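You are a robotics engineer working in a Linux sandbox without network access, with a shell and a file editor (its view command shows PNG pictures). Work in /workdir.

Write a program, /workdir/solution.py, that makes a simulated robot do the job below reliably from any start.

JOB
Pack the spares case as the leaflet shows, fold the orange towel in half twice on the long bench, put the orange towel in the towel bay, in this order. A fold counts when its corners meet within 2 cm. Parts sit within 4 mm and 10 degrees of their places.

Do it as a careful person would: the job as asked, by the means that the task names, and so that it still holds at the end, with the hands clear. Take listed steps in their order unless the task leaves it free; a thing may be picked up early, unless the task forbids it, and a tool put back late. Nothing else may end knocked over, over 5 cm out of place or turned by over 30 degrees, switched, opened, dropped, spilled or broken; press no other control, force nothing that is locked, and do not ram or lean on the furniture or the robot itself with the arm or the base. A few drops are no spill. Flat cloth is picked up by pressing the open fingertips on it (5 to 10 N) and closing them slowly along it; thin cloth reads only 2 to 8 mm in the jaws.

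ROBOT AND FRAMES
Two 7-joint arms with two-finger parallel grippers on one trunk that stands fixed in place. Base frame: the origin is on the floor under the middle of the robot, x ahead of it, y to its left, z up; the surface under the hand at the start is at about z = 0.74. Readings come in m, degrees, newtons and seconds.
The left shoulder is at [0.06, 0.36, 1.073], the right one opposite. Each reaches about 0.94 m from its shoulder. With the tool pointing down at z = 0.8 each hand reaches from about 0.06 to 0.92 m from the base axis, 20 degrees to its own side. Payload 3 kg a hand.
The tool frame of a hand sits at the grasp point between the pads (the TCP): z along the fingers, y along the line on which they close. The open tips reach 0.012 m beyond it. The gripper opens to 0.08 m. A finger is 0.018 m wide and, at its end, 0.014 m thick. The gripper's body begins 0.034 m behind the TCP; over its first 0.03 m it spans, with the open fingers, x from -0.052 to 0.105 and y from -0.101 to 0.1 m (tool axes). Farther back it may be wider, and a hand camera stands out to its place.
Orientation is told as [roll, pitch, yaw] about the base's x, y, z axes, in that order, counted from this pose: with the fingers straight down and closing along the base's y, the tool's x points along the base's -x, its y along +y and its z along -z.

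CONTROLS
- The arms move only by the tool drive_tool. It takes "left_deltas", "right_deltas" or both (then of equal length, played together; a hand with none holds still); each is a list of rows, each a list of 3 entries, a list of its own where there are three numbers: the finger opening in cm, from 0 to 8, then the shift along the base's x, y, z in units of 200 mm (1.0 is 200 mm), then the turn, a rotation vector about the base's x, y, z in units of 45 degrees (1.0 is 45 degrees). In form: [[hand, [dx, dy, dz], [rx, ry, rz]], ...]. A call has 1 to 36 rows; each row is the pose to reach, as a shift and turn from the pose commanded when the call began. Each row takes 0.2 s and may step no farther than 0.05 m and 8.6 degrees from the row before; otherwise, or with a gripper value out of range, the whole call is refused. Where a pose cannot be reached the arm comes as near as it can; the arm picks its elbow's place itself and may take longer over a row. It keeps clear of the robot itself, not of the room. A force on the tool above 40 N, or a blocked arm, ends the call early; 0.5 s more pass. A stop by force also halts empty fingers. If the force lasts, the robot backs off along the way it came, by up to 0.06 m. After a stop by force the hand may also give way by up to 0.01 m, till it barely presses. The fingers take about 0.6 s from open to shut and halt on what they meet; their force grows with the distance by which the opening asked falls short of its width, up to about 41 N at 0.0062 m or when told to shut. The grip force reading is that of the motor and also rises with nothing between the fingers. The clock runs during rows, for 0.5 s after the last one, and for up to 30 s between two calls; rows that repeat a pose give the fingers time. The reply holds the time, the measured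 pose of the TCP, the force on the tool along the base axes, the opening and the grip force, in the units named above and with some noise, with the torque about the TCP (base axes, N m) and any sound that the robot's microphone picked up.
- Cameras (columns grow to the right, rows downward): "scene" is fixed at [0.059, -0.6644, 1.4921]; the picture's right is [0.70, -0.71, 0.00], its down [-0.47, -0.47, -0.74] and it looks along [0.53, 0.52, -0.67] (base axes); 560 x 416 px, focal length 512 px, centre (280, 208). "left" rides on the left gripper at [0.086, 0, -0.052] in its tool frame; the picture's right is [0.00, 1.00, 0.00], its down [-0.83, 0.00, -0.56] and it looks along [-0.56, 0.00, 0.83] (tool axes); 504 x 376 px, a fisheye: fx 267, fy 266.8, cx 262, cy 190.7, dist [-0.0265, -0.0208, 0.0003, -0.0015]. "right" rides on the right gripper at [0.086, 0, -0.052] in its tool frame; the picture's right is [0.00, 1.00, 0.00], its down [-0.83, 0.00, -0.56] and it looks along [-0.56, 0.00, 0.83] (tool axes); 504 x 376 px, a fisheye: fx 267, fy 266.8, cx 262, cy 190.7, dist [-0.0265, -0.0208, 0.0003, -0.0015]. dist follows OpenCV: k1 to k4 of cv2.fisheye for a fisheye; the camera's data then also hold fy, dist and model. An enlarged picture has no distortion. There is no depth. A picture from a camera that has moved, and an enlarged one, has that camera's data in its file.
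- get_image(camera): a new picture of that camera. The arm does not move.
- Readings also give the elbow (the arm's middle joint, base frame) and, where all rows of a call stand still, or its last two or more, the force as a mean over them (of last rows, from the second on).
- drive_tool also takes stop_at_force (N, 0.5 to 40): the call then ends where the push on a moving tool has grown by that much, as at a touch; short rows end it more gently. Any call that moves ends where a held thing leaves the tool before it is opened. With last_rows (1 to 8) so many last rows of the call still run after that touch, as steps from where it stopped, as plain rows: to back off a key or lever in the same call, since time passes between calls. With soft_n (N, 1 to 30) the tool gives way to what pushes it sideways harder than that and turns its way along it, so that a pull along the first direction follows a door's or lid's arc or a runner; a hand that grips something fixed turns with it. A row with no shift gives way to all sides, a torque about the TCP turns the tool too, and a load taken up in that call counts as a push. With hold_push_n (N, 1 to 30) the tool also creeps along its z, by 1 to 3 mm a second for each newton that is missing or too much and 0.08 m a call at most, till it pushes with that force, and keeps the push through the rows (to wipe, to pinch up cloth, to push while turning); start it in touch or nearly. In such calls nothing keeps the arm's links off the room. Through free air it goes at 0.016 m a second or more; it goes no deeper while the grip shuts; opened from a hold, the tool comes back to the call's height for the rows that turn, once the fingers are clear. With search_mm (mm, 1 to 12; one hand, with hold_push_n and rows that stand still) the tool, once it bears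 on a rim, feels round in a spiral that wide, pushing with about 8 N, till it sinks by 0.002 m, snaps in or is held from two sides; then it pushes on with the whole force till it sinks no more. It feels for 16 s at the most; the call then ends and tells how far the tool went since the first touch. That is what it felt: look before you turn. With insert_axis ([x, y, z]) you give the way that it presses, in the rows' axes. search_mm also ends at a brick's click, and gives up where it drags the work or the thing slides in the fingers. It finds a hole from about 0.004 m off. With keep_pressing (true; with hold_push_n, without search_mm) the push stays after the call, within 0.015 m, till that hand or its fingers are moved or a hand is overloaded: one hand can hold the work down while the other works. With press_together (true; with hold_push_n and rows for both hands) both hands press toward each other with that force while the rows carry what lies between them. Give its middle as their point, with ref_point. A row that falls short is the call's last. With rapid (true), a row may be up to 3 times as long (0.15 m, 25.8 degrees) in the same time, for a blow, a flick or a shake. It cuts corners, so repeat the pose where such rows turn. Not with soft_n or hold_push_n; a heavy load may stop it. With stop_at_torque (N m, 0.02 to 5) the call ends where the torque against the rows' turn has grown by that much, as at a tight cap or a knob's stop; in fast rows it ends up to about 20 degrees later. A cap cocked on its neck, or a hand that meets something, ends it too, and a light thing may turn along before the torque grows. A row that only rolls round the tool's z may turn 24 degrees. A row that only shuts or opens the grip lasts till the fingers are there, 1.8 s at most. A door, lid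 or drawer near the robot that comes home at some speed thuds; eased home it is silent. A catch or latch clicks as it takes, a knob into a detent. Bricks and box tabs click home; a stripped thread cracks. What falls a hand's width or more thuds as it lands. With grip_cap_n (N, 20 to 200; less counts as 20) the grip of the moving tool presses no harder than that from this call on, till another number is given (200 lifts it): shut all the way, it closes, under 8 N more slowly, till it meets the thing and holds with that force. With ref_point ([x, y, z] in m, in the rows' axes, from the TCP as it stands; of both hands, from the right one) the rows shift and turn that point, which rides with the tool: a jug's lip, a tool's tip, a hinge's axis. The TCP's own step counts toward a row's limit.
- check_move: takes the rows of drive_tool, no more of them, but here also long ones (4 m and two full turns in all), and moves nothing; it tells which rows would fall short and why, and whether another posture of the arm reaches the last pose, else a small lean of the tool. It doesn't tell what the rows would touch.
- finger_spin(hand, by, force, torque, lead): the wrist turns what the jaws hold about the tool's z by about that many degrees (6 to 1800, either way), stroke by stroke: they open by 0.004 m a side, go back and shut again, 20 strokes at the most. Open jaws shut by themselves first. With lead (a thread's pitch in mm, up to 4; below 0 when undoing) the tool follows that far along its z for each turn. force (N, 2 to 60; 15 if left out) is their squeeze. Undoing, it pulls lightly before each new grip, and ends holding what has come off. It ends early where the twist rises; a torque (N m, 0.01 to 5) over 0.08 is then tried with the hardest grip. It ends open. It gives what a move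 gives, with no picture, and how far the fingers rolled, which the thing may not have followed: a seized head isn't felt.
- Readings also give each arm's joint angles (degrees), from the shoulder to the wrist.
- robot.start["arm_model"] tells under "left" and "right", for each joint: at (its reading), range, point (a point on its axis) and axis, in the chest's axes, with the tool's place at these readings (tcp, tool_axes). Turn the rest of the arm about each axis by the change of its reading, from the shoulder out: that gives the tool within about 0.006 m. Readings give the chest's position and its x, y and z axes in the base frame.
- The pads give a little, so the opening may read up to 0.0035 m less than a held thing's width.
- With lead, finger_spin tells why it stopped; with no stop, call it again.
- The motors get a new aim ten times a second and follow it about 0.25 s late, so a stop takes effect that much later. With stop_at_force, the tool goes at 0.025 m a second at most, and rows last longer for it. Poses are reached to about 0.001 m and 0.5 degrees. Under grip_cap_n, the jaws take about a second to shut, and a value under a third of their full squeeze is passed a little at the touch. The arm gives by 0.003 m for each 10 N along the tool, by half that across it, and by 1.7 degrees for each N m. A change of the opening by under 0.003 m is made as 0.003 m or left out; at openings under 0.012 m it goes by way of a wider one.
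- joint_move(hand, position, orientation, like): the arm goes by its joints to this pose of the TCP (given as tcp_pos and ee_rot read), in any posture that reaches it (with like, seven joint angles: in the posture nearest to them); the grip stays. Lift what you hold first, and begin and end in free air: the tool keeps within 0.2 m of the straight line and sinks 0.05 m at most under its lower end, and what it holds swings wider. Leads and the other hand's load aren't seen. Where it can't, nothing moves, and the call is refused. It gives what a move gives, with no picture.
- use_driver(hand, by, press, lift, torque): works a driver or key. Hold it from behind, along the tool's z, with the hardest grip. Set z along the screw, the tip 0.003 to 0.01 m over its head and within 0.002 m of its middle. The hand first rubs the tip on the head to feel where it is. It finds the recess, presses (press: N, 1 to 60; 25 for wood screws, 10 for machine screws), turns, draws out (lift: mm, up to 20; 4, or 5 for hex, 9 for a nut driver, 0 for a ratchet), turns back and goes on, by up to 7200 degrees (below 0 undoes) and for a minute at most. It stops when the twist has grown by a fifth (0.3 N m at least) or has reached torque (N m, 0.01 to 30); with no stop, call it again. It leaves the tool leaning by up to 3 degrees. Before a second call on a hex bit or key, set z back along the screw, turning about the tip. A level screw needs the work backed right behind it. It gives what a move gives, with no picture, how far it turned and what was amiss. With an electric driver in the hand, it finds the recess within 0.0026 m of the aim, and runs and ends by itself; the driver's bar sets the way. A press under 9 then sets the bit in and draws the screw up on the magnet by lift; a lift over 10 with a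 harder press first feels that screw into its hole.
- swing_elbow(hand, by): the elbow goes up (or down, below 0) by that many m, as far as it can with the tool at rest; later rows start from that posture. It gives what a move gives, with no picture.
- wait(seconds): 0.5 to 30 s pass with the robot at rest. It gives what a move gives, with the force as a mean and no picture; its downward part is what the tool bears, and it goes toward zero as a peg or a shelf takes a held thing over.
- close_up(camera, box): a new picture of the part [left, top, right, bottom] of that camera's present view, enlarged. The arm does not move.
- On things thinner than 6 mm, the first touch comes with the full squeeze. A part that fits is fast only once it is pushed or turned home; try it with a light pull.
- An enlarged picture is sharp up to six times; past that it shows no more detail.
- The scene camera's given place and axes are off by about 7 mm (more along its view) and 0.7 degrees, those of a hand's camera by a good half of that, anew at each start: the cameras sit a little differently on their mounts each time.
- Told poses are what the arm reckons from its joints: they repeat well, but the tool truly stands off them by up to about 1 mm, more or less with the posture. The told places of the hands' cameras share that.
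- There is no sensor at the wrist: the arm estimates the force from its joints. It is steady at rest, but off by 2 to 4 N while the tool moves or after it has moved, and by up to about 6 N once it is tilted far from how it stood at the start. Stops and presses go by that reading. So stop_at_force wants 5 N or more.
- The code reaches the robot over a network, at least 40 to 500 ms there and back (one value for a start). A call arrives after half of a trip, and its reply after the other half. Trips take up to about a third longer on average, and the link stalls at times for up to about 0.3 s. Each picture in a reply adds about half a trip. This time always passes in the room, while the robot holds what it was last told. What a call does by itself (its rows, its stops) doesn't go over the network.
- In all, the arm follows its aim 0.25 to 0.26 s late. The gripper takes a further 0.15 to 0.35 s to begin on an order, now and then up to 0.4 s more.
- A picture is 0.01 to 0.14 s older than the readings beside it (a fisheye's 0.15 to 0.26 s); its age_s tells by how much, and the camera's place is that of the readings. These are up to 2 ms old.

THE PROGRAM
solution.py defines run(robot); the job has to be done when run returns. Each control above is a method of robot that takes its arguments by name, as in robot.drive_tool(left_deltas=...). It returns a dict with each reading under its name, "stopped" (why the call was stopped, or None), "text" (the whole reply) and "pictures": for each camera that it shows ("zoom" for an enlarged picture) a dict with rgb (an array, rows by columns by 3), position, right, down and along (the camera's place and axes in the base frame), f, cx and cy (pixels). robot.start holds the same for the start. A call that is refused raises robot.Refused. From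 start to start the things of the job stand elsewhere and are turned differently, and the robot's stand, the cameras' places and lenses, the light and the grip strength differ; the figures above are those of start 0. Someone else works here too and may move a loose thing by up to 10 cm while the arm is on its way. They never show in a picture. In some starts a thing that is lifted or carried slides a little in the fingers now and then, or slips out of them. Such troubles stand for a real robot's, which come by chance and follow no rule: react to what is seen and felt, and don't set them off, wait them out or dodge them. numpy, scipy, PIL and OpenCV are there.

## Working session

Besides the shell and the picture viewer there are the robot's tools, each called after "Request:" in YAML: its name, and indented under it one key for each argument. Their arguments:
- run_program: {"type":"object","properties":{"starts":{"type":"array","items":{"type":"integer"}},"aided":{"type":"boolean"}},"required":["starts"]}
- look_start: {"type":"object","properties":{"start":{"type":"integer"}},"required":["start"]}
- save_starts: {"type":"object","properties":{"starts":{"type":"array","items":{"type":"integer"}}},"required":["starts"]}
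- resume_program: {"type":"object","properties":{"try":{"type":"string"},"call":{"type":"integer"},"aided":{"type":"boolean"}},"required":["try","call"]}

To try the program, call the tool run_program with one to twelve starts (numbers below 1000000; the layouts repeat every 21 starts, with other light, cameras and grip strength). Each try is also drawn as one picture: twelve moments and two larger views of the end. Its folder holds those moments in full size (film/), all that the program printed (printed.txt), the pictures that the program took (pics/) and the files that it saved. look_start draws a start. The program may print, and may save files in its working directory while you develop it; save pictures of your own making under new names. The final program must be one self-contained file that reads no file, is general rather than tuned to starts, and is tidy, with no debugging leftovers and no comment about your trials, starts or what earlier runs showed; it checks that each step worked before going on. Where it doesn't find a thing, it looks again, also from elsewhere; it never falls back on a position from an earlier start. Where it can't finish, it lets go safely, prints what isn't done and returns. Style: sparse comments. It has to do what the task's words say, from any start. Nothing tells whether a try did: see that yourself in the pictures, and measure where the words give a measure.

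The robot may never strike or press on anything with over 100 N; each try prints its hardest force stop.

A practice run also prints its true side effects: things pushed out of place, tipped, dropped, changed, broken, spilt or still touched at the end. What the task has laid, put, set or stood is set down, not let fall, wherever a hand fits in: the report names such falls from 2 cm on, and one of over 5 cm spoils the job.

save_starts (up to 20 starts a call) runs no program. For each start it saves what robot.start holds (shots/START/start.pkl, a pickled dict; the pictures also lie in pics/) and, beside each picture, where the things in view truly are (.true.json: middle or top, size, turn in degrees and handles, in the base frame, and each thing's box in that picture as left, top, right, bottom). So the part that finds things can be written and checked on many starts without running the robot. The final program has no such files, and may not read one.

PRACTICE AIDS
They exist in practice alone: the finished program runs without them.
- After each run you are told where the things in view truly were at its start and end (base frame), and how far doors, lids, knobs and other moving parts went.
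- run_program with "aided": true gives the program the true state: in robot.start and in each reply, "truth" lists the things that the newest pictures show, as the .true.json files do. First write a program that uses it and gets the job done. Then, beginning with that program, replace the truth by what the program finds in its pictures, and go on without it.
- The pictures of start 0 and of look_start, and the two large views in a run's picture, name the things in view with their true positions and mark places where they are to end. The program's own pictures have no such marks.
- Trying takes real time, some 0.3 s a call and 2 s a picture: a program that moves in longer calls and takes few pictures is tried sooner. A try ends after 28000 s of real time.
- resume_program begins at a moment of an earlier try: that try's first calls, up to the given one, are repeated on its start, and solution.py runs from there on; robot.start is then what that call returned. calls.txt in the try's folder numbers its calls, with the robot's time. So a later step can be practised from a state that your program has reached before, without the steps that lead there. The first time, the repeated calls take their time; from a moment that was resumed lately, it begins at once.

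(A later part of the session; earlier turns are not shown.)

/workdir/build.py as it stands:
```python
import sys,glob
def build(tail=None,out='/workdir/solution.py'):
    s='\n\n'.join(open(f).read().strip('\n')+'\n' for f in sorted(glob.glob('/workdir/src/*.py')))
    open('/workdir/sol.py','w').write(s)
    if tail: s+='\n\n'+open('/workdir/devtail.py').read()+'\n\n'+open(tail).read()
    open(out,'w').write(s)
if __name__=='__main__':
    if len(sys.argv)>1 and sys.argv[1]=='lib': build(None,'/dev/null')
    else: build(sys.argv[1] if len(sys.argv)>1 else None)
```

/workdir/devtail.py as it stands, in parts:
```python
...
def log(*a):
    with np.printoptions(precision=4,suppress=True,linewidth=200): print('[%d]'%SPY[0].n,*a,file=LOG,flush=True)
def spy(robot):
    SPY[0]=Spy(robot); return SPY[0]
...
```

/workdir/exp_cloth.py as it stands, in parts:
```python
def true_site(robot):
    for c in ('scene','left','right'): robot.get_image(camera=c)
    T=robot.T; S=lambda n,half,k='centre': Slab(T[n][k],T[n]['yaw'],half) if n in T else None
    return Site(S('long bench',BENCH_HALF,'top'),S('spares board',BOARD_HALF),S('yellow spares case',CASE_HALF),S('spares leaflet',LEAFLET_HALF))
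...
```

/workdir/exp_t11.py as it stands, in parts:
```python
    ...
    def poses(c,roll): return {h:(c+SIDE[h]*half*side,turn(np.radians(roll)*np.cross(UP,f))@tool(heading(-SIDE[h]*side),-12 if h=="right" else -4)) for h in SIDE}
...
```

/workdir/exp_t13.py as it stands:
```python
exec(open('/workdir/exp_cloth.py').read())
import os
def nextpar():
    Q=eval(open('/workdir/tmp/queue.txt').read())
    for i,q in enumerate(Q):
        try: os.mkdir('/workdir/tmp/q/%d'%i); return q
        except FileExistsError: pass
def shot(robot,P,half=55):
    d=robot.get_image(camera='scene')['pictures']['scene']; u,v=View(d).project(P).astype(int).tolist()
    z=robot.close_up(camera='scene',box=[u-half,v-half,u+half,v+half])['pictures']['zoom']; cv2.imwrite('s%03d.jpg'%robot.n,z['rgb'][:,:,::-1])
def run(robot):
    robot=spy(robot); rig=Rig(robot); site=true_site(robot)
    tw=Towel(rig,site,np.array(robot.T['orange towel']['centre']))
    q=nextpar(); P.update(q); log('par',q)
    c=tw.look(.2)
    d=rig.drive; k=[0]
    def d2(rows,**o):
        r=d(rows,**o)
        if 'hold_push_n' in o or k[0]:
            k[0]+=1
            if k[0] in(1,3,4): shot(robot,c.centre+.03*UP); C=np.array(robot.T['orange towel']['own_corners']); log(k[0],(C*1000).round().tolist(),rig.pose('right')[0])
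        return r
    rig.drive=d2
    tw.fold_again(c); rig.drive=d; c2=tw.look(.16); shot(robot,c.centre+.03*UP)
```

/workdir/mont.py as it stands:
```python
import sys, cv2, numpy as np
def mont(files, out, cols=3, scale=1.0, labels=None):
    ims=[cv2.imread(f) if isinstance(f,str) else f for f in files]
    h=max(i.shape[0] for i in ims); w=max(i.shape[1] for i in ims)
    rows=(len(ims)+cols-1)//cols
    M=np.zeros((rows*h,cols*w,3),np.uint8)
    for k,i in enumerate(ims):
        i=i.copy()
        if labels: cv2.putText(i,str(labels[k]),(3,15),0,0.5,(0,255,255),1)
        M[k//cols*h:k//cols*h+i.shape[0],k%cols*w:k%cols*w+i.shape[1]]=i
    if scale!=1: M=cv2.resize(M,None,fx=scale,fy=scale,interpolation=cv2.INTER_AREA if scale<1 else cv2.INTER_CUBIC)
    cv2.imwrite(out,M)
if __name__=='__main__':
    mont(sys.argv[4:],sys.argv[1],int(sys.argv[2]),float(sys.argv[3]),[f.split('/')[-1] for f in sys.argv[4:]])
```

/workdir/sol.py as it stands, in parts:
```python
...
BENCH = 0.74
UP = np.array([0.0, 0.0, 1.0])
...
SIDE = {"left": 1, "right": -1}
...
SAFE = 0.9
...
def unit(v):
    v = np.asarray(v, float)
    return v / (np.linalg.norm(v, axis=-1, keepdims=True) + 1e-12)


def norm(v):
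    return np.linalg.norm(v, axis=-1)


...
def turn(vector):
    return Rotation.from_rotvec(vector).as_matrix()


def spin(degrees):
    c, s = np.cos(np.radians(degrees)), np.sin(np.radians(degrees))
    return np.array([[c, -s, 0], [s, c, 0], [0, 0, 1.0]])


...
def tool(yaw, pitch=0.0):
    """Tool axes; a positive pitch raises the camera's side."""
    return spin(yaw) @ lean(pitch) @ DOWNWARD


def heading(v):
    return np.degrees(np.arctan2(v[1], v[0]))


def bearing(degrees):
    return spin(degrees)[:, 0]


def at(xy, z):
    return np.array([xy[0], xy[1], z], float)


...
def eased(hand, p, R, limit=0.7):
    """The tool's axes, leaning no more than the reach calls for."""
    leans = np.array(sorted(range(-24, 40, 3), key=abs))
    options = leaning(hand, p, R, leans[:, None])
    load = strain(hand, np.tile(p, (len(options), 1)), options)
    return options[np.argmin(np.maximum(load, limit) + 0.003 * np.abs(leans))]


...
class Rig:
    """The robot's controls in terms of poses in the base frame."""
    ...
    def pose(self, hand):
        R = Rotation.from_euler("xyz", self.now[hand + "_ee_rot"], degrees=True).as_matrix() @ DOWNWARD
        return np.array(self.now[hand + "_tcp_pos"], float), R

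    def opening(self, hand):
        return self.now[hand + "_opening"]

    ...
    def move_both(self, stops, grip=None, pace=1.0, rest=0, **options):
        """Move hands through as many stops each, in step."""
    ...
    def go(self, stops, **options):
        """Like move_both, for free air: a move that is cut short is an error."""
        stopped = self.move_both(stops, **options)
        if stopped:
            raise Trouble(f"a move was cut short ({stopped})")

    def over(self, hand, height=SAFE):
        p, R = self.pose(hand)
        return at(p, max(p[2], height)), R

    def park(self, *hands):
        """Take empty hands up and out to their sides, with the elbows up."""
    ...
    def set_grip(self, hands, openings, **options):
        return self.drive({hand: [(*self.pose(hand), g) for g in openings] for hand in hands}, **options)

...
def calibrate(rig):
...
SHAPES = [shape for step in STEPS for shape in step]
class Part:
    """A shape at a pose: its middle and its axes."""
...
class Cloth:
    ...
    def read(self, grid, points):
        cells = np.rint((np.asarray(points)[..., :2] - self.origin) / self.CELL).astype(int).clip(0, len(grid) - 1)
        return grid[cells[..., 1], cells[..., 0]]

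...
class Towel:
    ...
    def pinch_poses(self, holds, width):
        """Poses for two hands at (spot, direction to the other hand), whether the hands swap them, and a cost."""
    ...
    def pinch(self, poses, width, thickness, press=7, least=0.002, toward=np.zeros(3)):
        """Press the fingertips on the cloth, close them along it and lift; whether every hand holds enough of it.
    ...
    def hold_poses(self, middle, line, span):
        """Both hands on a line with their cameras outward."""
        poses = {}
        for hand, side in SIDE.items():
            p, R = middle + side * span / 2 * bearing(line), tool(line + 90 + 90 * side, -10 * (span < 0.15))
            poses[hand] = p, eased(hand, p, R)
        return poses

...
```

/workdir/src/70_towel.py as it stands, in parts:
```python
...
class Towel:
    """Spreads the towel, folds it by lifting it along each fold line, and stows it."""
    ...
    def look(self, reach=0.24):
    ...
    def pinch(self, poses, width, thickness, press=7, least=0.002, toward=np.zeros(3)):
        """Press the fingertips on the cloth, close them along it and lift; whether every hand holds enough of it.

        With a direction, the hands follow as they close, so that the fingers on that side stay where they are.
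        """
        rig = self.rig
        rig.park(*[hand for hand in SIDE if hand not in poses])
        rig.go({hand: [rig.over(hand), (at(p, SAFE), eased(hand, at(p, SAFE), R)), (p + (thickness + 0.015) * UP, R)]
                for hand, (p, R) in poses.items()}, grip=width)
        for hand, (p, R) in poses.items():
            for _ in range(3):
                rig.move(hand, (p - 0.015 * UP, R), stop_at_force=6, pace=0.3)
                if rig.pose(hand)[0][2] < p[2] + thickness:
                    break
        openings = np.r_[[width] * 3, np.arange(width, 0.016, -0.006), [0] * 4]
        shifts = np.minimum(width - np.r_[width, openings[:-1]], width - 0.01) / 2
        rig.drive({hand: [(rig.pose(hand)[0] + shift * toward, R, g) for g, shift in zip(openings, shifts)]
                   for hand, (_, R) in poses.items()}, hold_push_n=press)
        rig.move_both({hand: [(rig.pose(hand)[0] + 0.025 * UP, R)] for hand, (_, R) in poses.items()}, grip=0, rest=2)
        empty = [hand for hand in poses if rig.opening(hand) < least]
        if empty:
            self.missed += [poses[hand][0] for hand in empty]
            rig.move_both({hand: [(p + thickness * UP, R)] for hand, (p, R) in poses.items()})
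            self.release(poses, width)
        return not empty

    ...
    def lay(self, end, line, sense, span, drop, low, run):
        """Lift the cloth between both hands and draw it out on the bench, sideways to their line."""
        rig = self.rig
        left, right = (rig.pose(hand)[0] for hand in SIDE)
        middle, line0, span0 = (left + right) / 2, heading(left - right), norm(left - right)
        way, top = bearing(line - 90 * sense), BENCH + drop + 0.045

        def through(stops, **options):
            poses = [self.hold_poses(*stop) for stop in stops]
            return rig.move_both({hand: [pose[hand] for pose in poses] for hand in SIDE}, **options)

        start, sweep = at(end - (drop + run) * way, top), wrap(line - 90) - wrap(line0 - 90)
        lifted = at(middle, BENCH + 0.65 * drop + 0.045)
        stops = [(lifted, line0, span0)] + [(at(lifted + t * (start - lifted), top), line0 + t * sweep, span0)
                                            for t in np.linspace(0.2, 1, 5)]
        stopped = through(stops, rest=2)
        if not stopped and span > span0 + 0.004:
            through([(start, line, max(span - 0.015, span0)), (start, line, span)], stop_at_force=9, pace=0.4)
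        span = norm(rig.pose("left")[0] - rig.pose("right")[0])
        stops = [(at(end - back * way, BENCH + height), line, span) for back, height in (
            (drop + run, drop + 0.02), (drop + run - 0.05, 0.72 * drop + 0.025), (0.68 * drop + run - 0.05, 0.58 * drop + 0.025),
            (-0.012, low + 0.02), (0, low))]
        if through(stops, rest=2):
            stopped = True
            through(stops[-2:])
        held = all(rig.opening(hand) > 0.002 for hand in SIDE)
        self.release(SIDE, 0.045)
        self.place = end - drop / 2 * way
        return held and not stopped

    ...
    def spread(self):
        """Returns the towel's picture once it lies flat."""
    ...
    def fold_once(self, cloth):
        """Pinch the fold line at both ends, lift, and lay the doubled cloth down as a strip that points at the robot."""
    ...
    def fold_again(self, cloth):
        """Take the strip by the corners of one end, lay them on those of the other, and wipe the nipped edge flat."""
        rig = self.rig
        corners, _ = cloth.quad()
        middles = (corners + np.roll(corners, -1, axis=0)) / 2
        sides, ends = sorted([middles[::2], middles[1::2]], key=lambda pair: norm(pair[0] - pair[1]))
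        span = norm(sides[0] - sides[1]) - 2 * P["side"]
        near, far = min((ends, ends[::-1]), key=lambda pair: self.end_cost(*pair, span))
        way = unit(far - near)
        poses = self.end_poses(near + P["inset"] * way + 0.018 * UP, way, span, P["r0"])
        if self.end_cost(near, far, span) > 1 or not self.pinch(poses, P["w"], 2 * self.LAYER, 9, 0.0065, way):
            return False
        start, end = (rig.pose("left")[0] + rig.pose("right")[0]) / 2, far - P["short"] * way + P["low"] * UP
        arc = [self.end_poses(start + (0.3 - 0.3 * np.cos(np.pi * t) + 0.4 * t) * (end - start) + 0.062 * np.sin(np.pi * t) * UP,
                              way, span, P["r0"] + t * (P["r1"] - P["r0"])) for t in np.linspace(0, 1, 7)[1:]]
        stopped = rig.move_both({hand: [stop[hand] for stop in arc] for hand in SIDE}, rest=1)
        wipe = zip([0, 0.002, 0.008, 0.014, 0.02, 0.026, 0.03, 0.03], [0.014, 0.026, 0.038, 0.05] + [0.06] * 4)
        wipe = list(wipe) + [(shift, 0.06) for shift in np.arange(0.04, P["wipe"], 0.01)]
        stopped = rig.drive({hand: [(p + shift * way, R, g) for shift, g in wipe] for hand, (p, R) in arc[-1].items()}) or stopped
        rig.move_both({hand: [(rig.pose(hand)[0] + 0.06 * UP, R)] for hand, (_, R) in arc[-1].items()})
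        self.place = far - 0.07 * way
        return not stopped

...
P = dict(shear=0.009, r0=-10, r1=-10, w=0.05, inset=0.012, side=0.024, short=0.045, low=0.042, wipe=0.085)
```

Request:
resume_program:
  try: "029_start7"
  call: 58
  aided: true

```text
start 7: the program crashed; ended at 226 s after 59 calls; force stops 0; side effects: none; picture: runs/038_start7/film.png
truly, at the start (base frame, m): yellow spares case middle [0.571, -0.421, 0.755], turned -117.0 degrees; green grease pot middle [0.684, 0.308, 0.761], turned -99.0 degrees; orange seal pot middle [0.506, 0.265, 0.768], turned -94.0 degrees; blue line spool middle [0.422, 0.157, 0.761], turned 94.0 degrees; teal defog bottle middle [0.619, 0.189, 0.782], turned -141.0 degrees; marker beacon middle [0.703, 0.179, 0.779], turned -102.0 degrees; black valve stopper middle [0.46, 0.306, 0.763], turned -53.0 degrees; brass valve insert middle [0.567, 0.159, 0.76], turned -150.0 degrees; pink mouthpiece middle [0.479, 0.177, 0.767], turned -74.0 degrees; purple torch battery middle [0.644, 0.259, 0.78], turned 147.0 degrees; inflator nipple middle [0.528, 0.328, 0.761], turned -59.0 degrees; orange towel middle [0.635, -0.009, 0.758], its own corners [[0.614, -0.065, 0.743], [0.534, -0.005, 0.755], [0.586, 0.084, 0.752], [0.774, -0.081, 0.743]], 41% lying open; long bench top [0.749, -0.59, 0.74], turned -90.0 degrees; towel bay top [0.645, -0.457, 0.745], turned -117.0 degrees; spares board middle [0.556, 0.223, 0.748], turned -94.0 degrees
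truly, at the end (base frame, m): yellow spares case middle [0.571, -0.421, 0.755], turned -117.0 degrees; green grease pot middle [0.684, 0.308, 0.761], turned -99.0 degrees; orange seal pot middle [0.506, 0.265, 0.768], turned -94.0 degrees; blue line spool middle [0.422, 0.157, 0.761], turned 94.0 degrees; teal defog bottle middle [0.616, 0.19, 0.782], turned -145.0 degrees; marker beacon middle [0.703, 0.179, 0.779], turned -102.0 degrees; black valve stopper middle [0.46, 0.306, 0.763], turned -53.0 degrees; brass valve insert middle [0.567, 0.159, 0.76], turned -150.0 degrees; pink mouthpiece middle [0.479, 0.177, 0.767], turned -74.0 degrees; purple torch battery middle [0.644, 0.259, 0.78], turned 147.0 degrees; inflator nipple middle [0.528, 0.328, 0.761], turned -59.0 degrees; orange towel middle [0.613, 0.007, 0.747], its own corners [[0.509, -0.089, 0.75], [0.769, -0.011, 0.743], [0.744, -0.01, 0.743], [0.487, -0.082, 0.749]], 51% lying open; long bench top [0.749, -0.59, 0.74], turned -90.0 degrees; towel bay top [0.645, -0.457, 0.745], turned -117.0 degrees; spares board middle [0.556, 0.223, 0.748], turned -94.0 degrees; spares leaflet middle [0.961, -0.053, 0.873], turned -78.0 degrees
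Traceback (most recent call last):
  File "solution.py", line 1267, in run
    rig.go({h:[(at(p,.785),R),(at(p,.768),R)] for h,(p,R) in poses.items()},grip=w)
    ~~~~~~^^^^^^^^^^^^^^^^^^^^^^^^^^^^^^^^^^^^^^^^^^^^^^^^^^^^^^^^^^^^^^^^^^^^^^^^^
  File "solution.py", line 350, in go
    raise Trouble(f"a move was cut short ({stopped})")
<run_path>.Trouble: a move was cut short (out of reach)
```

```bash
cd /workdir; cut -c1-200 runs/038*/log.txt | sed 's/np.float64//g'
```

```text
[14] (0.03, 0.045, 9, -10, 1) [0.0058, 0.0041] [0.0041, 0.0037] 0.7579 lower-upper -5 drag -10 z [0.752 0.798] x 0.683
[24] (0.035, 0.05, 9, -10, 1) [0.0088, 0.0044] [0.0085, 0.0041] 0.7587 lower-upper -1 drag -8 z [0.8   0.816] x 0.69
[34] (0.04, 0.05, 9, -10, 1) [0.0068, 0.0051] [0.0065, 0.0044] 0.7576 lower-upper 11 drag -7 z [0.803 0.826] x 0.705
[44] (0.045, 0.055, 9, -10, 1) [0.0075, 0.0054] [0.0058, 0.0051] 0.7579 lower-upper 13 drag -7 z [0.797 0.815] x 0.718
[54] (0.05, 0.06, 9, -10, 1) [0.0071, 0.0085] [0.0071, 0.0078] 0.7576 lower-upper 24 drag 0 z [0.798 0.799] x 0.727
```

```bash
cd /workdir && python3 tmp/fc.py 019 020 021 022 023 024 025 026 027 028 2>&1 | cut -c1-170 | tail -n 40; for r in 023 024 025 026 027 028; do grep -h "^before\|^end\|^open" runs/$r*/log.txt; done
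```

```text
_start17     raise Trouble(f"a move was cut short ({stopped})")
_start17 <run_path>.Trouble: a move was cut short (out of reach)
0_start7     raise Trouble(f"a move was cut short ({stopped})")
0_start7 <run_path>.Trouble: a move was cut short (out of reach)
0_start9     raise Trouble(f"a move was cut short ({stopped})")
0_start9 <run_path>.Trouble: a move was cut short (out of reach)
_start17     raise Trouble(f"a move was cut short ({stopped})")
_start17 <run_path>.Trouble: a move was cut short (stopped in row 3 (right hand): the held thing left the tool; the commanded pose is now the measured one)
1_start7 stow True (0 0 8) (38 10 9) (-2 2 17) (4 3 22) MAX 42  True [0.0177]  
1_start9 stow True (0 0 8) (-10 -8 13) (-25 10 14) (-16 -13 20) MAX 28  True [0.0192]  
Traceback (most recent call last):
  File "/workdir/tmp/fc.py", line 8, in <module>
    if l.startswith('pinch'): pin=l[l.index('}')+1:]; n+=1
                                    ~~~~~~~^^^^^
ValueError: substring not found
before (-278 48 3) (-279 60 15) (-3 62 12) (-2 51 3)
open (-78 36 44) (-57 54 41) (-7 63 9) (-6 53 3)
end (-77 34 45) (18 48 43) (-7 63 9) (-6 53 3)
before (-278 48 3) (-279 60 15) (-3 62 12) (-2 51 3)
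open (-60 44 26) (-66 56 30) (-8 61 10) (-6 51 3)
end (-60 44 26) (-66 56 30) (-8 61 10) (-6 51 3)
before (0 -48 3) (0 -60 15) (-276 -62 12) (-277 -51 3)
before (0 -48 3) (0 -60 15) (-276 -62 12) (-277 -51 3)
open (-8 -50 3) (-7 -63 11) (15 -54 39) (-142 51 22)
end (-8 -50 3) (-7 -63 10) (25 -55 3) (-142 51 23)
before (-279 48 3) (-279 60 15) (-3 62 12) (-2 51 3)
open (-60 40 24) (-59 53 28) (-7 61 9) (-6 50 3)
end (-44 38 33) (16 61 15) (-7 61 9) (-6 50 3)
```

```bash
cd /workdir
python3 - <<'E'
s=open('src/70_towel.py').read()
s=s.replace("""        rig.go({hand: [rig.over(hand), (at(p, SAFE), eased(hand, at(p, SAFE), R)), (p + (thickness + 0.015) * UP, R)]
                for hand, (p, R) in poses.items()}, grip=width)
""","""        if rig.move_both({hand: [rig.over(hand), (at(p, SAFE), eased(hand, at(p, SAFE), R)), (p + (thickness + 0.015) * UP, R)]
                          for hand, (p, R) in poses.items()}, grip=width):
            self.missed += [p for p, _ in poses.values()] * 3
            rig.park(*poses)
            return False
""")
s=s.replace("lifted = at(middle, BENCH + 0.65 * drop + 0.045)","lifted = at(middle, min(top, BENCH + 0.205))")
s=s.replace("9, 0.0065, way):","9, 0.003, way):")
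open('src/70_towel.py','w').write(s)
E
cat > exp_t16.py <<'E'
exec(open('/workdir/exp_t13.py').read())
def run(robot):
    robot=spy(robot); rig=Rig(robot); calibrate(rig); rig.park('left','right'); site=true_site(robot)
    site.parts={s:Part(s,t['centre'],np.eye(3)) for n,t in robot.T.items() for s in SHAPES if n.endswith(s.name)}
    tw=Towel(rig,site,np.array(robot.T['orange towel']['centre'])); P0=dict(P)
    while time.time()-T0<1100:
      try:
        c=tw.spread(); q=nextpar(); P.update(P0); P.update(q); log('par',q)
        if tw.fold_once(c):
            c=tw.look(.2)
            tw.fold_again(c); c=tw.look(.16); rig.park('right'); shot(robot,c.centre)
      except Trouble:
        import traceback; log(traceback.format_exc()); rig.set_grip(SIDE,[.06]*3); rig.park('left','right')
      tw.missed=[]
    log(time.time()-T0)
E
rm -rf tmp/q/*; echo "[dict(inset=i,w=w,short=i+w/2+.008,wipe=0,shear=.007) for k in range(20) for i,w in((.012,.05),(.016,.05),(.009,.05),(.02,.054))]" > tmp/queue.txt; python3 build.py exp_t16.py
```

```text
(no output)
```

Request:
run_program:
  starts: [7,9,3]
  aided: true

```text
start 7: the program ran to its end; ended at 738 s after 304 calls; force stops 0; side effects: none; picture: runs/039_start7/film.png
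truly, at the start (base frame, m): yellow spares case middle [0.571, -0.421, 0.755], turned -117.0 degrees; green grease pot middle [0.684, 0.308, 0.761], turned -99.0 degrees; orange seal pot middle [0.506, 0.265, 0.768], turned -94.0 degrees; blue line spool middle [0.422, 0.157, 0.761], turned 94.0 degrees; teal defog bottle middle [0.619, 0.189, 0.782], turned -141.0 degrees; marker beacon middle [0.703, 0.179, 0.779], turned -102.0 degrees; black valve stopper middle [0.46, 0.306, 0.763], turned -53.0 degrees; brass valve insert middle [0.567, 0.159, 0.76], turned -150.0 degrees; pink mouthpiece middle [0.479, 0.177, 0.767], turned -74.0 degrees; purple torch battery middle [0.644, 0.259, 0.78], turned 147.0 degrees; inflator nipple middle [0.528, 0.328, 0.761], turned -59.0 degrees; orange towel middle [0.635, -0.009, 0.758], its own corners [[0.614, -0.065, 0.743], [0.534, -0.005, 0.755], [0.586, 0.084, 0.752], [0.774, -0.081, 0.743]], 41% lying open; long bench top [0.749, -0.59, 0.74], turned -90.0 degrees; towel bay top [0.645, -0.457, 0.745], turned -117.0 degrees; spares board middle [0.556, 0.223, 0.748], turned -94.0 degrees
truly, at the end (base frame, m): yellow spares case middle [0.571, -0.421, 0.755], turned -117.0 degrees; green grease pot middle [0.684, 0.308, 0.761], turned -99.0 degrees; orange seal pot middle [0.506, 0.265, 0.768], turned -94.0 degrees; blue line spool middle [0.422, 0.157, 0.761], turned 94.0 degrees; teal defog bottle middle [0.619, 0.189, 0.782], turned -141.0 degrees; marker beacon middle [0.703, 0.179, 0.779], turned -102.0 degrees; black valve stopper middle [0.46, 0.306, 0.763], turned -53.0 degrees; brass valve insert middle [0.567, 0.159, 0.76], turned -150.0 degrees; pink mouthpiece middle [0.479, 0.177, 0.767], turned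 -74.0 degrees; purple torch battery middle [0.644, 0.259, 0.78], turned 147.0 degrees; inflator nipple middle [0.528, 0.328, 0.761], turned -59.0 degrees; orange towel middle [0.607, 0.065, 0.757], its own corners [[0.478, 0.125, 0.748], [0.482, 0.118, 0.743], [0.721, -0.001, 0.747], [0.721, 0.01, 0.743]], 30% lying open; long bench top [0.749, -0.59, 0.74], turned -90.0 degrees; towel bay top [0.645, -0.457, 0.745], turned -117.0 degrees; spares board middle [0.556, 0.223, 0.748], turned -94.0 degrees; spares leaflet middle [0.961, -0.053, 0.873], turned -78.0 degrees

start 9: the program ran to its end; ended at 757 s after 266 calls; force stops 0; side effects: none; picture: runs/039_start9/film.png
truly, at the start (base frame, m): yellow spares case middle [0.558, -0.391, 0.755], turned 151.0 degrees; green grease pot middle [0.566, 0.243, 0.764], turned -78.0 degrees; orange seal pot middle [0.381, 0.262, 0.768], turned 109.0 degrees; blue line spool middle [0.468, 0.208, 0.758], turned 162.0 degrees; teal defog bottle middle [0.602, 0.368, 0.782], turned -58.0 degrees; marker beacon middle [0.501, 0.358, 0.779], turned -4.0 degrees; black valve stopper middle [0.367, 0.369, 0.763], turned -6.0 degrees; brass valve insert middle [0.429, 0.359, 0.76], turned 31.0 degrees; pink mouthpiece middle [0.636, 0.189, 0.751], turned -3.0 degrees; purple torch battery middle [0.614, 0.323, 0.78], turned -50.0 degrees; inflator nipple middle [0.319, 0.325, 0.748], turned 18.0 degrees; orange towel middle [0.592, 0.026, 0.762], its own corners [[0.563, -0.016, 0.743], [0.512, 0.073, 0.743], [0.547, 0.085, 0.785], [0.673, -0.084, 0.743]], 29% lying open; long bench top [0.699, -0.54, 0.74], turned -90.0 degrees; towel bay top [0.519, -0.463, 0.745], turned 151.0 degrees;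 spares board middle [0.498, 0.3, 0.748], turned -90.0 degrees
truly, at the end (base frame, m): yellow spares case middle [0.558, -0.391, 0.755], turned 151.0 degrees; green grease pot middle [0.566, 0.243, 0.764], turned -78.0 degrees; orange seal pot middle [0.381, 0.262, 0.768], turned 109.0 degrees; blue line spool middle [0.468, 0.208, 0.758], turned 162.0 degrees; teal defog bottle middle [0.602, 0.368, 0.782], turned -58.0 degrees; marker beacon middle [0.501, 0.358, 0.779], turned -4.0 degrees; black valve stopper middle [0.367, 0.369, 0.763], turned -6.0 degrees; brass valve insert middle [0.429, 0.359, 0.76], turned 31.0 degrees; pink mouthpiece middle [0.636, 0.189, 0.751], turned -3.0 degrees; purple torch battery middle [0.614, 0.323, 0.78], turned -50.0 degrees; inflator nipple middle [0.319, 0.325, 0.748], turned 18.0 degrees; orange towel middle [0.454, -0.008, 0.753], its own corners [[0.362, 0.021, 0.749], [0.381, 0.023, 0.75], [0.361, -0.011, 0.754], [0.381, 0.037, 0.758]], 28% lying open; long bench top [0.699, -0.54, 0.74], turned -90.0 degrees; towel bay top [0.519, -0.463, 0.745], turned 151.0 degrees; spares board middle [0.498, 0.3, 0.748], turned -90.0 degrees

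start 3: the program ran to its end; ended at 415 s after 169 calls; force stops 0; side effects: none; picture: runs/039_start3/film.png
truly, at the start (base frame, m): yellow spares case middle [0.531, -0.296, 0.755], turned -146.0 degrees; green grease pot middle [0.382, 0.378, 0.761], turned -71.0 degrees; orange seal pot middle [0.437, 0.354, 0.768], turned -172.0 degrees; blue line spool middle [0.354, 0.274, 0.758], turned -50.0 degrees; teal defog bottle middle [0.451, 0.223, 0.782], turned 98.0 degrees; marker beacon middle [0.622, 0.22, 0.779], turned 87.0 degrees; black valve stopper middle [0.531, 0.256, 0.763], turned -31.0 degrees; brass valve insert middle [0.513, 0.186, 0.751], turned 1.0 degrees; pink mouthpiece middle [0.665, 0.401, 0.751], turned 7.0 degrees; purple torch battery middle [0.483, 0.296, 0.78], turned -64.0 degrees; inflator nipple middle [0.568, 0.365, 0.769], turned -99.0 degrees; orange towel middle [0.613, 0.007, 0.762], its own corners [[0.587, -0.037, 0.743], [0.532, 0.05, 0.743], [0.571, 0.065, 0.783], [0.663, -0.104, 0.76]], 28% lying open; long bench top [0.699, -0.54, 0.74], turned -90.0 degrees; towel bay top [0.577, -0.365, 0.745], turned -146.0 degrees; spares board middle [0.52, 0.286, 0.748], turned -90.0 degrees; spares leaflet middle [0.947, -0.01, 0.873], turned -86.0 degrees
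truly, at the end (base frame, m): yellow spares case middle [0.531, -0.296, 0.755], turned -146.0 degrees; green grease pot middle [0.382, 0.378, 0.761], turned -71.0 degrees; orange seal pot middle [0.437, 0.354, 0.768], turned -172.0 degrees; blue line spool middle [0.354, 0.274, 0.758], turned -50.0 degrees; teal defog bottle middle [0.451, 0.223, 0.782], turned 98.0 degrees; marker beacon middle [0.622, 0.221, 0.779], turned 87.0 degrees; black valve stopper middle [0.53, 0.256, 0.763], turned -31.0 degrees; brass valve insert middle [0.537, 0.194, 0.751], turned 179.0 degrees; pink mouthpiece middle [0.665, 0.401, 0.751], turned 7.0 degrees; purple torch battery middle [0.483, 0.296, 0.78], turned -64.0 degrees; inflator nipple middle [0.568, 0.365, 0.769], turned -99.0 degrees; orange towel middle [0.443, -0.029, 0.754], its own corners [[0.362, 0.006, 0.767], [0.353, -0.011, 0.758], [0.362, -0.011, 0.749], [0.363, 0.016, 0.744]], 28% lying open; long bench top [0.699, -0.54, 0.74], turned -90.0 degrees; towel bay top [0.577, -0.365, 0.745], turned -146.0 degrees; spares board middle [0.52, 0.286, 0.748], turned -90.0 degrees
```

```bash
cd /workdir; python3 tmp/fc.py 039 | cut -c1-190; python3 mont.py tmp/m.png 4 0.6 runs/039*/s[0-9]*.jpg
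```

```text
9_start3 once False (-205 -157 3) (41 -128 4) (15 143 3) (-226 117 3) MAX 249  False [0.0399, 0.0399] n6 {'inset': 0.009, 'w': 0.05, 'short': 0.042, 'wipe': 0, 'shear': 0.007}
9_start3 _once True (-104 -127 5) (-79 -140 10) (-92 149 3) (-83 135 12) MAX 28  True [0.0043, 0.0043] n2 {'inset': 0.02, 'w': 0.054, 'short': 0.055, 'wipe': 0, 'shear': 0.007}
9_start3 again True (-9 70 4) (2 46 9) (10 49 18) (-4 61 27) MAX 28  True [0.0063, 0.0073]  {'inset': 0.02, 'w': 0.054, 'short': 0.055, 'wipe': 0, 'shear': 0.007}
9_start7 _once True (-112 -130 3) (-90 -129 10) (-97 144 6) (-89 146 11) MAX 21  True [0.0041, 0.0041] n5 {'inset': 0.012, 'w': 0.05, 'short': 0.045000000000000005, 'wipe': 0, 'shear': 0.007
9_start7 again True (-15 69 4) (-12 60 9) (13 47 21) (-2 66 21) MAX 36  True [0.0085, 0.0105]  {'inset': 0.012, 'w': 0.05, 'short': 0.045000000000000005, 'wipe': 0, 'shear': 0.007}
9_start9 _once True (-102 -142 7) (-89 -134 11) (-111 132 3) (-86 144 7) MAX 27  True [0.0041, 0.0051] n5 {'inset': 0.016, 'w': 0.05, 'short': 0.049, 'wipe': 0, 'shear': 0.007}
9_start9 again True (-3 61 7) (-14 52 11) (-33 63 22) (0 33 26) MAX 44  True [0.0049, 0.0038]  {'inset': 0.016, 'w': 0.05, 'short': 0.049, 'wipe': 0, 'shear': 0.007}
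9_start9 _once True (-100 -147 9) (-94 -128 10) (-107 129 3) (-87 144 7) MAX 25  True [0.0046, 0.0041] n8 {'inset': 0.012, 'w': 0.05, 'short': 0.045000000000000005, 'wipe': 0, 'shear': 0.007
9_start9 again True (17 51 9) (-1 48 10) (26 20 14) (-5 62 18) MAX 51  True [0.0043, 0.0038]  {'inset': 0.012, 'w': 0.05, 'short': 0.045000000000000005, 'wipe': 0, 'shear': 0.007}
```

```bash
cd /workdir && cat tmp/f1e.py; python3 tmp/f1e.py 039 029 021 018 2>&1 | cut -c1-220; grep -B12 "fold_once True" runs/039_start9/log.txt | grep "pinch\|lay \|quad" | sed -E 's/np\.(float|int)64//g' | cut -c1-170
```

```text
import sys,re,glob,numpy as np
from numpy import array
np.set_printoptions(precision=0,suppress=True,linewidth=200)
for d in sorted(sum([glob.glob('/workdir/runs/'+a+'*') for a in sys.argv[1:]],[])):
    L=[l.split('] ',1)[-1] for l in open(d+'/log.txt').read().split('\n')]; go=0
    for l in L:
        if l.startswith('look'):
            C=array(eval(l[l.index('[['):l.index(']]')+2]))[:,:2]
            if go:
                o=[]
                for i,j in pairs:
                    top,bot=(i,j) if C3(l)[i,2]>C3(l)[j,2] else (j,i); e=C[top]-C[bot]; o+=[-e@w,e@ln]
                print(d[-8:],'pinch off (to trailing)',array(off)*1000,'predicted lat',(pred*1000).round(),'| top overshoot,lat L,R',array(o)*1000,'sides',sides*1000); go=0
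        if l.startswith('pinch'): P=eval(l[6:l.index('}')+1])
        if l.startswith('lay '):
            lay=[float(x) for x in re.findall(r'-?\d+\.?\d*',re.sub(r'np\.\w+64','',l))]
            if lay[6]<.2 and np.linalg.norm(array(P['left'])-P['right'])>.18:
                a,b=array(P['left'][:2]),array(P['right'][:2]); u=(a-b)/np.linalg.norm(a-b); w0=lay[4]*array([u[1],-u[0]])
                pairs=[np.nonzero((C-(a+b)/2)@u*s>0)[0] for s in (1,-1)]; off=[-(p-C[k].mean(0))@w0 for p,k in zip((a,b),pairs)]
                pred=array([(C[k][np.argmin(C[k]@w0)]-C[k][np.argmax(C[k]@w0)])@u for k in pairs]); sides=np.linalg.norm(C-np.roll(C,1,0),axis=1)
                t=np.radians(lay[3]); ln=array([np.cos(t),np.sin(t)]); w=lay[4]*array([ln[1],-ln[0]]); go=1
        C3=lambda l: array(eval(l[l.index('[['):l.index(']]')+2]))
1_start7 pinch off (to trailing) [5. 6.] predicted lat [-2.  4.] | top overshoot,lat L,R [11. -2.  4. -1.] sides [271. 263. 277. 266.]
1_start9 pinch off (to trailing) [7. 4.] predicted lat [-2.  4.] | top overshoot,lat L,R [12.  1. 11.  1.] sides [278. 264. 272. 264.]
9_start7 pinch off (to trailing) [10.  5.] predicted lat [5. 7.] | top overshoot,lat L,R [ 5. -5. -7. -7.] sides [268. 271. 264. 273.]
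9_start9 pinch off (to trailing) [6. 7.] predicted lat [-1.  4.] | top overshoot,lat L,R [  9. -11. -14. -12.] sides [277. 270. 272. 267.]
9_start3 pinch off (to trailing) [ 8. 11.] predicted lat [-3. -5.] | top overshoot,lat L,R [ -9. -14. -25. -13.] sides [269. 264. 271. 260.]
9_start7 pinch off (to trailing) [8. 6.] predicted lat [ 3. -6.] | top overshoot,lat L,R [-22.  -1.  -9.  -2.] sides [265. 277. 260. 268.]
9_start9 pinch off (to trailing) [9. 6.] predicted lat [ 8. -0.] | top overshoot,lat L,R [-25.  12. -13.   8.] sides [278. 269. 271. 271.]
9_start9 pinch off (to trailing) [8. 4.] predicted lat [ 9. -2.] | top overshoot,lat L,R [-20.  15.  -6.  18.] sides [268. 261. 279. 277.]
[53] lay (array([0.63 , 0.005, 0.74 ]), (90.0), 1, (0.12325064836093665), 0.245, 0.022, 0.05) True
[60]   quad [0.2758 0.2121 0.2625 0.1673] 0.0095 0.0502 [0.006  0.0105 0.0165] [(0.66), (0.16), (0.14), (0.0), (0.92)]
[65] pinch {'left': [0.655, -0.044, 0.758], 'right': [0.433, -0.067, 0.758]} True [0.0043, 0.0041]
[70] lay (array([0.645, 0.02 , 0.74 ]), (102.0), 1, 0.23500000000000001, 0.245, 0.022, 0.05) True
[77]   quad [0.2719 0.2765 0.2777 0.2695] 0.0048 0.0748 [0.0038 0.0053 0.0068] [(0.91), (0.82), (0.89), (0.95)]
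[82] pinch {'left': [0.535, 0.115, 0.758], 'right': [0.584, -0.113, 0.758]} True [0.0041, 0.0051]
[86] lay (array([ 0.54 , -0.025,  0.74 ]), 15, 1, 0, 0.135, 0.035, 0.05) True
[208] lay (array([0.525, 0.005, 0.74 ]), (90.0), -1, 0.23500000000000001, 0.245, 0.022, 0.05) True
[215]   quad [0.2657 0.2732 0.2567 0.2793] 0.0242 0.0714 [0.0037 0.0037 0.0097] [(0.93), (0.76), (0.68), (0.0), (0.04)]
[220] pinch {'left': [0.709, 0.122, 0.758], 'right': [0.708, -0.111, 0.758]} True [0.0043, 0.0043]
[224] lay (array([0.645, 0.02 , 0.74 ]), (102.0), 1, 0.23500000000000001, 0.245, 0.022, 0.05) True
[231]   quad [0.2743 0.2756 0.2703 0.2768] 0.008 0.0748 [0.0044 0.0059 0.0074] [(0.82), (0.29), (0.87), (0.87)]
[236] pinch {'left': [0.538, 0.118, 0.758], 'right': [0.583, -0.114, 0.758]} True [0.0046, 0.0041]
[240] lay (array([ 0.54 , -0.025,  0.74 ]), 15, 1, 0, 0.135, 0.035, 0.05) True
```

View /workdir/tmp/m.png

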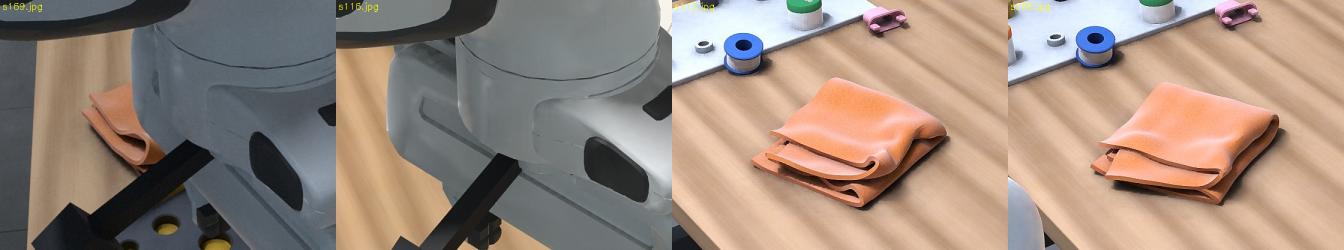

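```bash
cd /workdir && sed -n 86,97p runs/029_start9/calls.txt | tr '\n' ';'; cat > exp_t17.py <<'E'
exec(open('/workdir/exp_t13.py').read())
def run(robot):
    robot=spy(robot); rig=Rig(robot); site=true_site(robot); tw=Towel(rig,site,None)
    def cs():
        robot.get_image(camera='scene'); return np.array(robot.T['orange towel']['own_corners'])
    C=cs(); iL=np.argsort(-C[:,1])[:2]; iR=np.argsort(-C[:,1])[2:]; iL=iL[np.argsort(C[iL,0])]; iR=iR[np.argsort(C[iR,0])]
    a,b=at(C[iL].mean(0),BENCH),at(C[iR].mean(0),BENCH); u=unit(b-a)
    def st(tag):
        C=cs(); l,r=(rig.pose(h)[0] for h in SIDE); F=spin(heading(l-r)-90)
        log(tag,'near-far L',(C[iL[0]]-C[iL[1]])@F*1000,'R',(C[iR[0]]-C[iR[1]])@F*1000,[rig.opening(h) for h in SIDE],round(norm(l-r),4),(C[iL[0]]-l)@F*1000)
    poses,_,_=tw.pinch_poses([(a+.017*u,u),(b-.017*u,-u)],.04)
    tw.pinch(poses,.04,.006); l,r=(rig.pose(h)[0] for h in SIDE); m,line0,span=(l+r)/2,heading(l-r),norm(l-r)
    def through(stops,**o):
        P_=[tw.hold_poses(*s) for s in stops]; return rig.move_both({h:[p[h] for p in P_] for h in SIDE},**o)
    through([(at(m,.92),line0,span)],rest=5); st('hang')
    for line,sense,end in ((90,1,[.62,0,.74]),(90,-1,[.48,0,.74]),(45,1,[.58,-.05,.74]),(15,1,[.54,-.025,.74]),(15,-1,[.54,.06,.74])):
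        way=bearing(line-90*sense); end=np.array(end); drop=.135; run=.05; low=.035
        through([(at(end-(drop+run)*way,.92),line,span)],rest=5); st(('hang',line,sense))
        stops=[(at(end-back*way,BENCH+height),line,span) for back,height in ((drop+run,drop+.02),(drop+run-.05,.72*drop+.025),(.68*drop+run-.05,.58*drop+.025),(-.012,low+.02),(0,low))]
        through(stops,rest=2); st('  laid'); shot(robot,end-.06*way,70)
        through([(at(end-.06*way,.92),line,span)])
    rig.set_grip(SIDE,[0]*3)
E
sed -i 's/precision=4,suppress/precision=4 if "PREC" not in globals() else PREC,suppress/' devtail.py; echo "PREC=0" >> exp_t17.py; python3 build.py exp_t17.py
```

```text
86 230.4 s drive_tool;87 230.6 s close_up;88 243.8 s drive_tool;89 245.9 s drive_tool;90 247.9 s drive_tool;91 256.9 s drive_tool;92 258.2 s drive_tool;93 262.9 s drive_tool;94 265.8 s drive_tool;95 283.1 s drive_tool;96 284.5 s drive_tool;97 289.0 s drive_tool;
```

Request:
resume_program:
  try: "029_start9"
  call: 87
  aided: true

```text
start 9: the program ran to its end; ended at 301 s after 50 calls; force stops 0; side effects: spares towel is still touched; picture: runs/040_start9/film.png
truly, at the start (base frame, m): yellow spares case middle [0.558, -0.391, 0.755], turned 151.0 degrees; green grease pot middle [0.566, 0.243, 0.764], turned -78.0 degrees; orange seal pot middle [0.381, 0.262, 0.768], turned 109.0 degrees; blue line spool middle [0.468, 0.208, 0.758], turned 162.0 degrees; teal defog bottle middle [0.602, 0.368, 0.782], turned -58.0 degrees; marker beacon middle [0.501, 0.358, 0.779], turned -4.0 degrees; black valve stopper middle [0.367, 0.369, 0.763], turned -6.0 degrees; brass valve insert middle [0.429, 0.359, 0.76], turned 31.0 degrees; pink mouthpiece middle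 [0.636, 0.189, 0.751], turned -3.0 degrees; purple torch battery middle [0.614, 0.323, 0.78], turned -50.0 degrees; inflator nipple middle [0.319, 0.325, 0.748], turned 18.0 degrees; orange towel middle [0.592, 0.026, 0.762], its own corners [[0.563, -0.016, 0.743], [0.512, 0.073, 0.743], [0.547, 0.085, 0.785], [0.673, -0.084, 0.743]], 29% lying open; long bench top [0.699, -0.54, 0.74], turned -90.0 degrees; towel bay top [0.519, -0.463, 0.745], turned 151.0 degrees; spares board middle [0.498, 0.3, 0.748], turned -90.0 degrees
truly, at the end (base frame, m): yellow spares case middle [0.558, -0.391, 0.755], turned 151.0 degrees; green grease pot middle [0.566, 0.243, 0.764], turned -78.0 degrees; orange seal pot middle [0.381, 0.262, 0.768], turned 109.0 degrees; blue line spool middle [0.468, 0.208, 0.758], turned 162.0 degrees; teal defog bottle middle [0.602, 0.368, 0.782], turned -58.0 degrees; marker beacon middle [0.501, 0.358, 0.779], turned -4.0 degrees; black valve stopper middle [0.367, 0.369, 0.763], turned -6.0 degrees; brass valve insert middle [0.429, 0.359, 0.76], turned 31.0 degrees; pink mouthpiece middle [0.636, 0.189, 0.751], turned -3.0 degrees; purple torch battery middle [0.614, 0.323, 0.78], turned -50.0 degrees; inflator nipple middle [0.319, 0.325, 0.748], turned 18.0 degrees; orange towel middle [0.556, 0.005, 0.849], its own corners [[0.691, 0.041, 0.787], [0.687, 0.053, 0.787], [0.42, -0.021, 0.785], [0.425, -0.038, 0.784]], 10% lying open; long bench top [0.699, -0.54, 0.74], turned -90.0 degrees; towel bay top [0.519, -0.463, 0.745], turned 151.0 degrees; spares leaflet middle [0.938, -0.09, 0.873], turned -83.0 degrees; spares board middle [0.498, 0.3, 0.748], turned -90.0 degrees
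```

```bash
cd /workdir; sed 's/np.float64//g' runs/040*/log.txt | cut -c1-160; python3 mont.py tmp/m.png 5 0.5 runs/040*/s[0-9]*.jpg
```

```text
[12] pinch {'left': [0.603, 0.127, 0.758], 'right': [0.606, -0.114, 0.758]} True [0.0043, 0.0041]
[14] hang near-far L [-16.   1.  -1.] R [-20.   0.  -1.] [0.0043, 0.0041] 0.2407 [  -4.   19. -135.]
[16] ('hang', 90, 1) near-far L [-16.   0.   0.] R [-23.   0.   0.] [0.0043, 0.0041] 0.2397 [  -6.   20. -134.]
[18]   laid near-far L [-13.  -0.   7.] R [-9.  1.  6.] [0.0043, 0.0041] 0.2416 [-104.   16.  -25.]
[23] ('hang', 90, -1) near-far L [-16.  -0.   0.] R [-19.   1.   0.] [0.0043, 0.0041] 0.24 [  -5.   19. -134.]
[25]   laid near-far L [-8. -1. -8.] R [-11.   1.  -6.] [0.0043, 0.0041] 0.2404 [ 88.  21. -32.]
[30] ('hang', 45, 1) near-far L [-13.  -1.  -2.] R [-18.  -1.   0.] [0.0041, 0.0041] 0.2404 [  -2.   17. -135.]
[32]   laid near-far L [-12.  -2.   5.] R [-8.  0.  6.] [0.0041, 0.0041] 0.2396 [-108.   15.  -28.]
[37] ('hang', 15, 1) near-far L [-20.  -2.  -3.] R [-21.  -3.  -6.] [0.0041, 0.0041] 0.24 [  -1.   19. -135.]
[39]   laid near-far L [-15.  -4.   5.] R [-7. -1.  6.] [0.0041, 0.0041] 0.2401 [-104.   15.  -28.]
[44] ('hang', 15, -1) near-far L [-13.  -1.  -3.] R [-15.  -1.  -1.] [0.0041, 0.0041] 0.2396 [  15.   20. -132.]
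[46]   laid near-far L [-4. -2. -8.] R [-8. -2. -6.] [0.0041, 0.0041] 0.2407 [ 89.  21. -32.]
```

```bash
cd /workdir
cat > exp_t18.py <<'E'
exec(open('/workdir/exp_t13.py').read())
def run(robot):
    robot=spy(robot); rig=Rig(robot); site=true_site(robot); tw=Towel(rig,site,None)
    def cs():
        robot.get_image(camera='scene'); return np.array(robot.T['orange towel']['own_corners'])
    C=cs(); C=C[np.argsort(C[:,0])]; way=unit((C[2:].mean(0)-C[:2].mean(0))*[1,1,0]); side=np.cross(UP,way); mid=at(C.mean(0),BENCH)+.066*side
    C=cs(); order=np.argsort(C[:,2]+.1*((C-mid)@way>0)); log('strip Bn An Bf Af',(C[order]-mid)@spin(heading(way))*1000)
    def st(tag):
        C=cs()[order[[3,2,0,1]]]; l,r=(rig.pose(h)[0] for h in SIDE); F=spin(heading(l-r)-90); Q=(C-at((l+r)/2,BENCH))@F*1000
        log(tag,' '.join('(%d %d %d)'%tuple(q) for q in Q),'MAX %d'%norm(Q[:,None,:2]-Q[:,:2]).max(),[rig.opening(h) for h in SIDE])
    def poses(m,line,roll): return {h:(m+s*.046*bearing(line),turn(np.radians(roll)*bearing(line))@tool(line+90+90*s,-12)) for h,s in SIDE.items()}
    def through(stops,**o):
        P_=[poses(*s) for s in stops]; r=rig.move_both({h:[p[h] for p in P_] for h in SIDE},**o)
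        if r: log('STOP',r)
    line0=heading(side); tw.pinch(poses(mid+.018*UP,line0,0),.055,.012,9); through([(at(mid,.92),line0,0)],rest=4); st('hang')
    end=np.array([.6,0,.74]); way=bearing(0)
    for roll in (0,45,65,80,65):
        r=np.radians(roll); clear=lambda z: min(roll,np.interp(z,[.031,.058,.082,.1,.115],[30,45,60,75,85]))
        through([(at(end-.17*way,.92),90,roll)],rest=4); st(('hang',roll))
        through([(at(end-back*way,BENCH+z),90,clear(z)) for back,z in((.17,.15),(.125,.115),(.085,.095),(.045,.075),(-.008,.05),(0,.042))],rest=2); st('  laid'); shot(robot,end-.06*way,70)
        if roll==65 and robot.n>40: break
        through([(at(end-.08*way,.92),90,0)])
    rig.set_grip(SIDE,[.015,.03,.045,.055,.055]); st('open'); rig.move_both({h:[(rig.pose(h)[0]+[.02,0,.1],rig.pose(h)[1])] for h in SIDE},rest=3); st('end');  rig.park('right'); shot(robot,end-.06*way,70)
PREC=0
E
python3 build.py exp_t18.py
```

```text
(no output)
```

Request:
resume_program:
  try: "029_start7"
  call: 58
  aided: true

```text
start 7: the program ran to its end; ended at 204 s after 56 calls; force stops 0; side effects: none; picture: runs/041_start7/film.png
truly, at the start (base frame, m): yellow spares case middle [0.571, -0.421, 0.755], turned -117.0 degrees; green grease pot middle [0.684, 0.308, 0.761], turned -99.0 degrees; orange seal pot middle [0.506, 0.265, 0.768], turned -94.0 degrees; blue line spool middle [0.422, 0.157, 0.761], turned 94.0 degrees; teal defog bottle middle [0.619, 0.189, 0.782], turned -141.0 degrees; marker beacon middle [0.703, 0.179, 0.779], turned -102.0 degrees; black valve stopper middle [0.46, 0.306, 0.763], turned -53.0 degrees; brass valve insert middle [0.567, 0.159, 0.76], turned -150.0 degrees; pink mouthpiece middle [0.479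, 0.177, 0.767], turned -74.0 degrees; purple torch battery middle [0.644, 0.259, 0.78], turned 147.0 degrees; inflator nipple middle [0.528, 0.328, 0.761], turned -59.0 degrees; orange towel middle [0.635, -0.009, 0.758], its own corners [[0.614, -0.065, 0.743], [0.534, -0.005, 0.755], [0.586, 0.084, 0.752], [0.774, -0.081, 0.743]], 41% lying open; long bench top [0.749, -0.59, 0.74], turned -90.0 degrees; towel bay top [0.645, -0.457, 0.745], turned -117.0 degrees; spares board middle [0.556, 0.223, 0.748], turned -94.0 degrees
truly, at the end (base frame, m): yellow spares case middle [0.571, -0.421, 0.755], turned -117.0 degrees; green grease pot middle [0.684, 0.308, 0.761], turned -99.0 degrees; orange seal pot middle [0.506, 0.265, 0.768], turned -94.0 degrees; blue line spool middle [0.422, 0.157, 0.761], turned 94.0 degrees; teal defog bottle middle [0.619, 0.189, 0.782], turned -141.0 degrees; marker beacon middle [0.703, 0.179, 0.779], turned -102.0 degrees; black valve stopper middle [0.46, 0.306, 0.763], turned -53.0 degrees; brass valve insert middle [0.567, 0.159, 0.76], turned -150.0 degrees; pink mouthpiece middle [0.479, 0.177, 0.767], turned -74.0 degrees; purple torch battery middle [0.644, 0.259, 0.78], turned 147.0 degrees; inflator nipple middle [0.528, 0.328, 0.761], turned -59.0 degrees; orange towel middle [0.528, 0.031, 0.751], its own corners [[0.491, -0.081, 0.749], [0.493, -0.073, 0.743], [0.433, 0.12, 0.743], [0.437, 0.128, 0.761]], 38% lying open; long bench top [0.749, -0.59, 0.74], turned -90.0 degrees; towel bay top [0.645, -0.457, 0.745], turned -117.0 degrees; spares board middle [0.556, 0.223, 0.748], turned -94.0 degrees; spares leaflet middle [0.961, -0.053, 0.873], turned -78.0 degrees
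```

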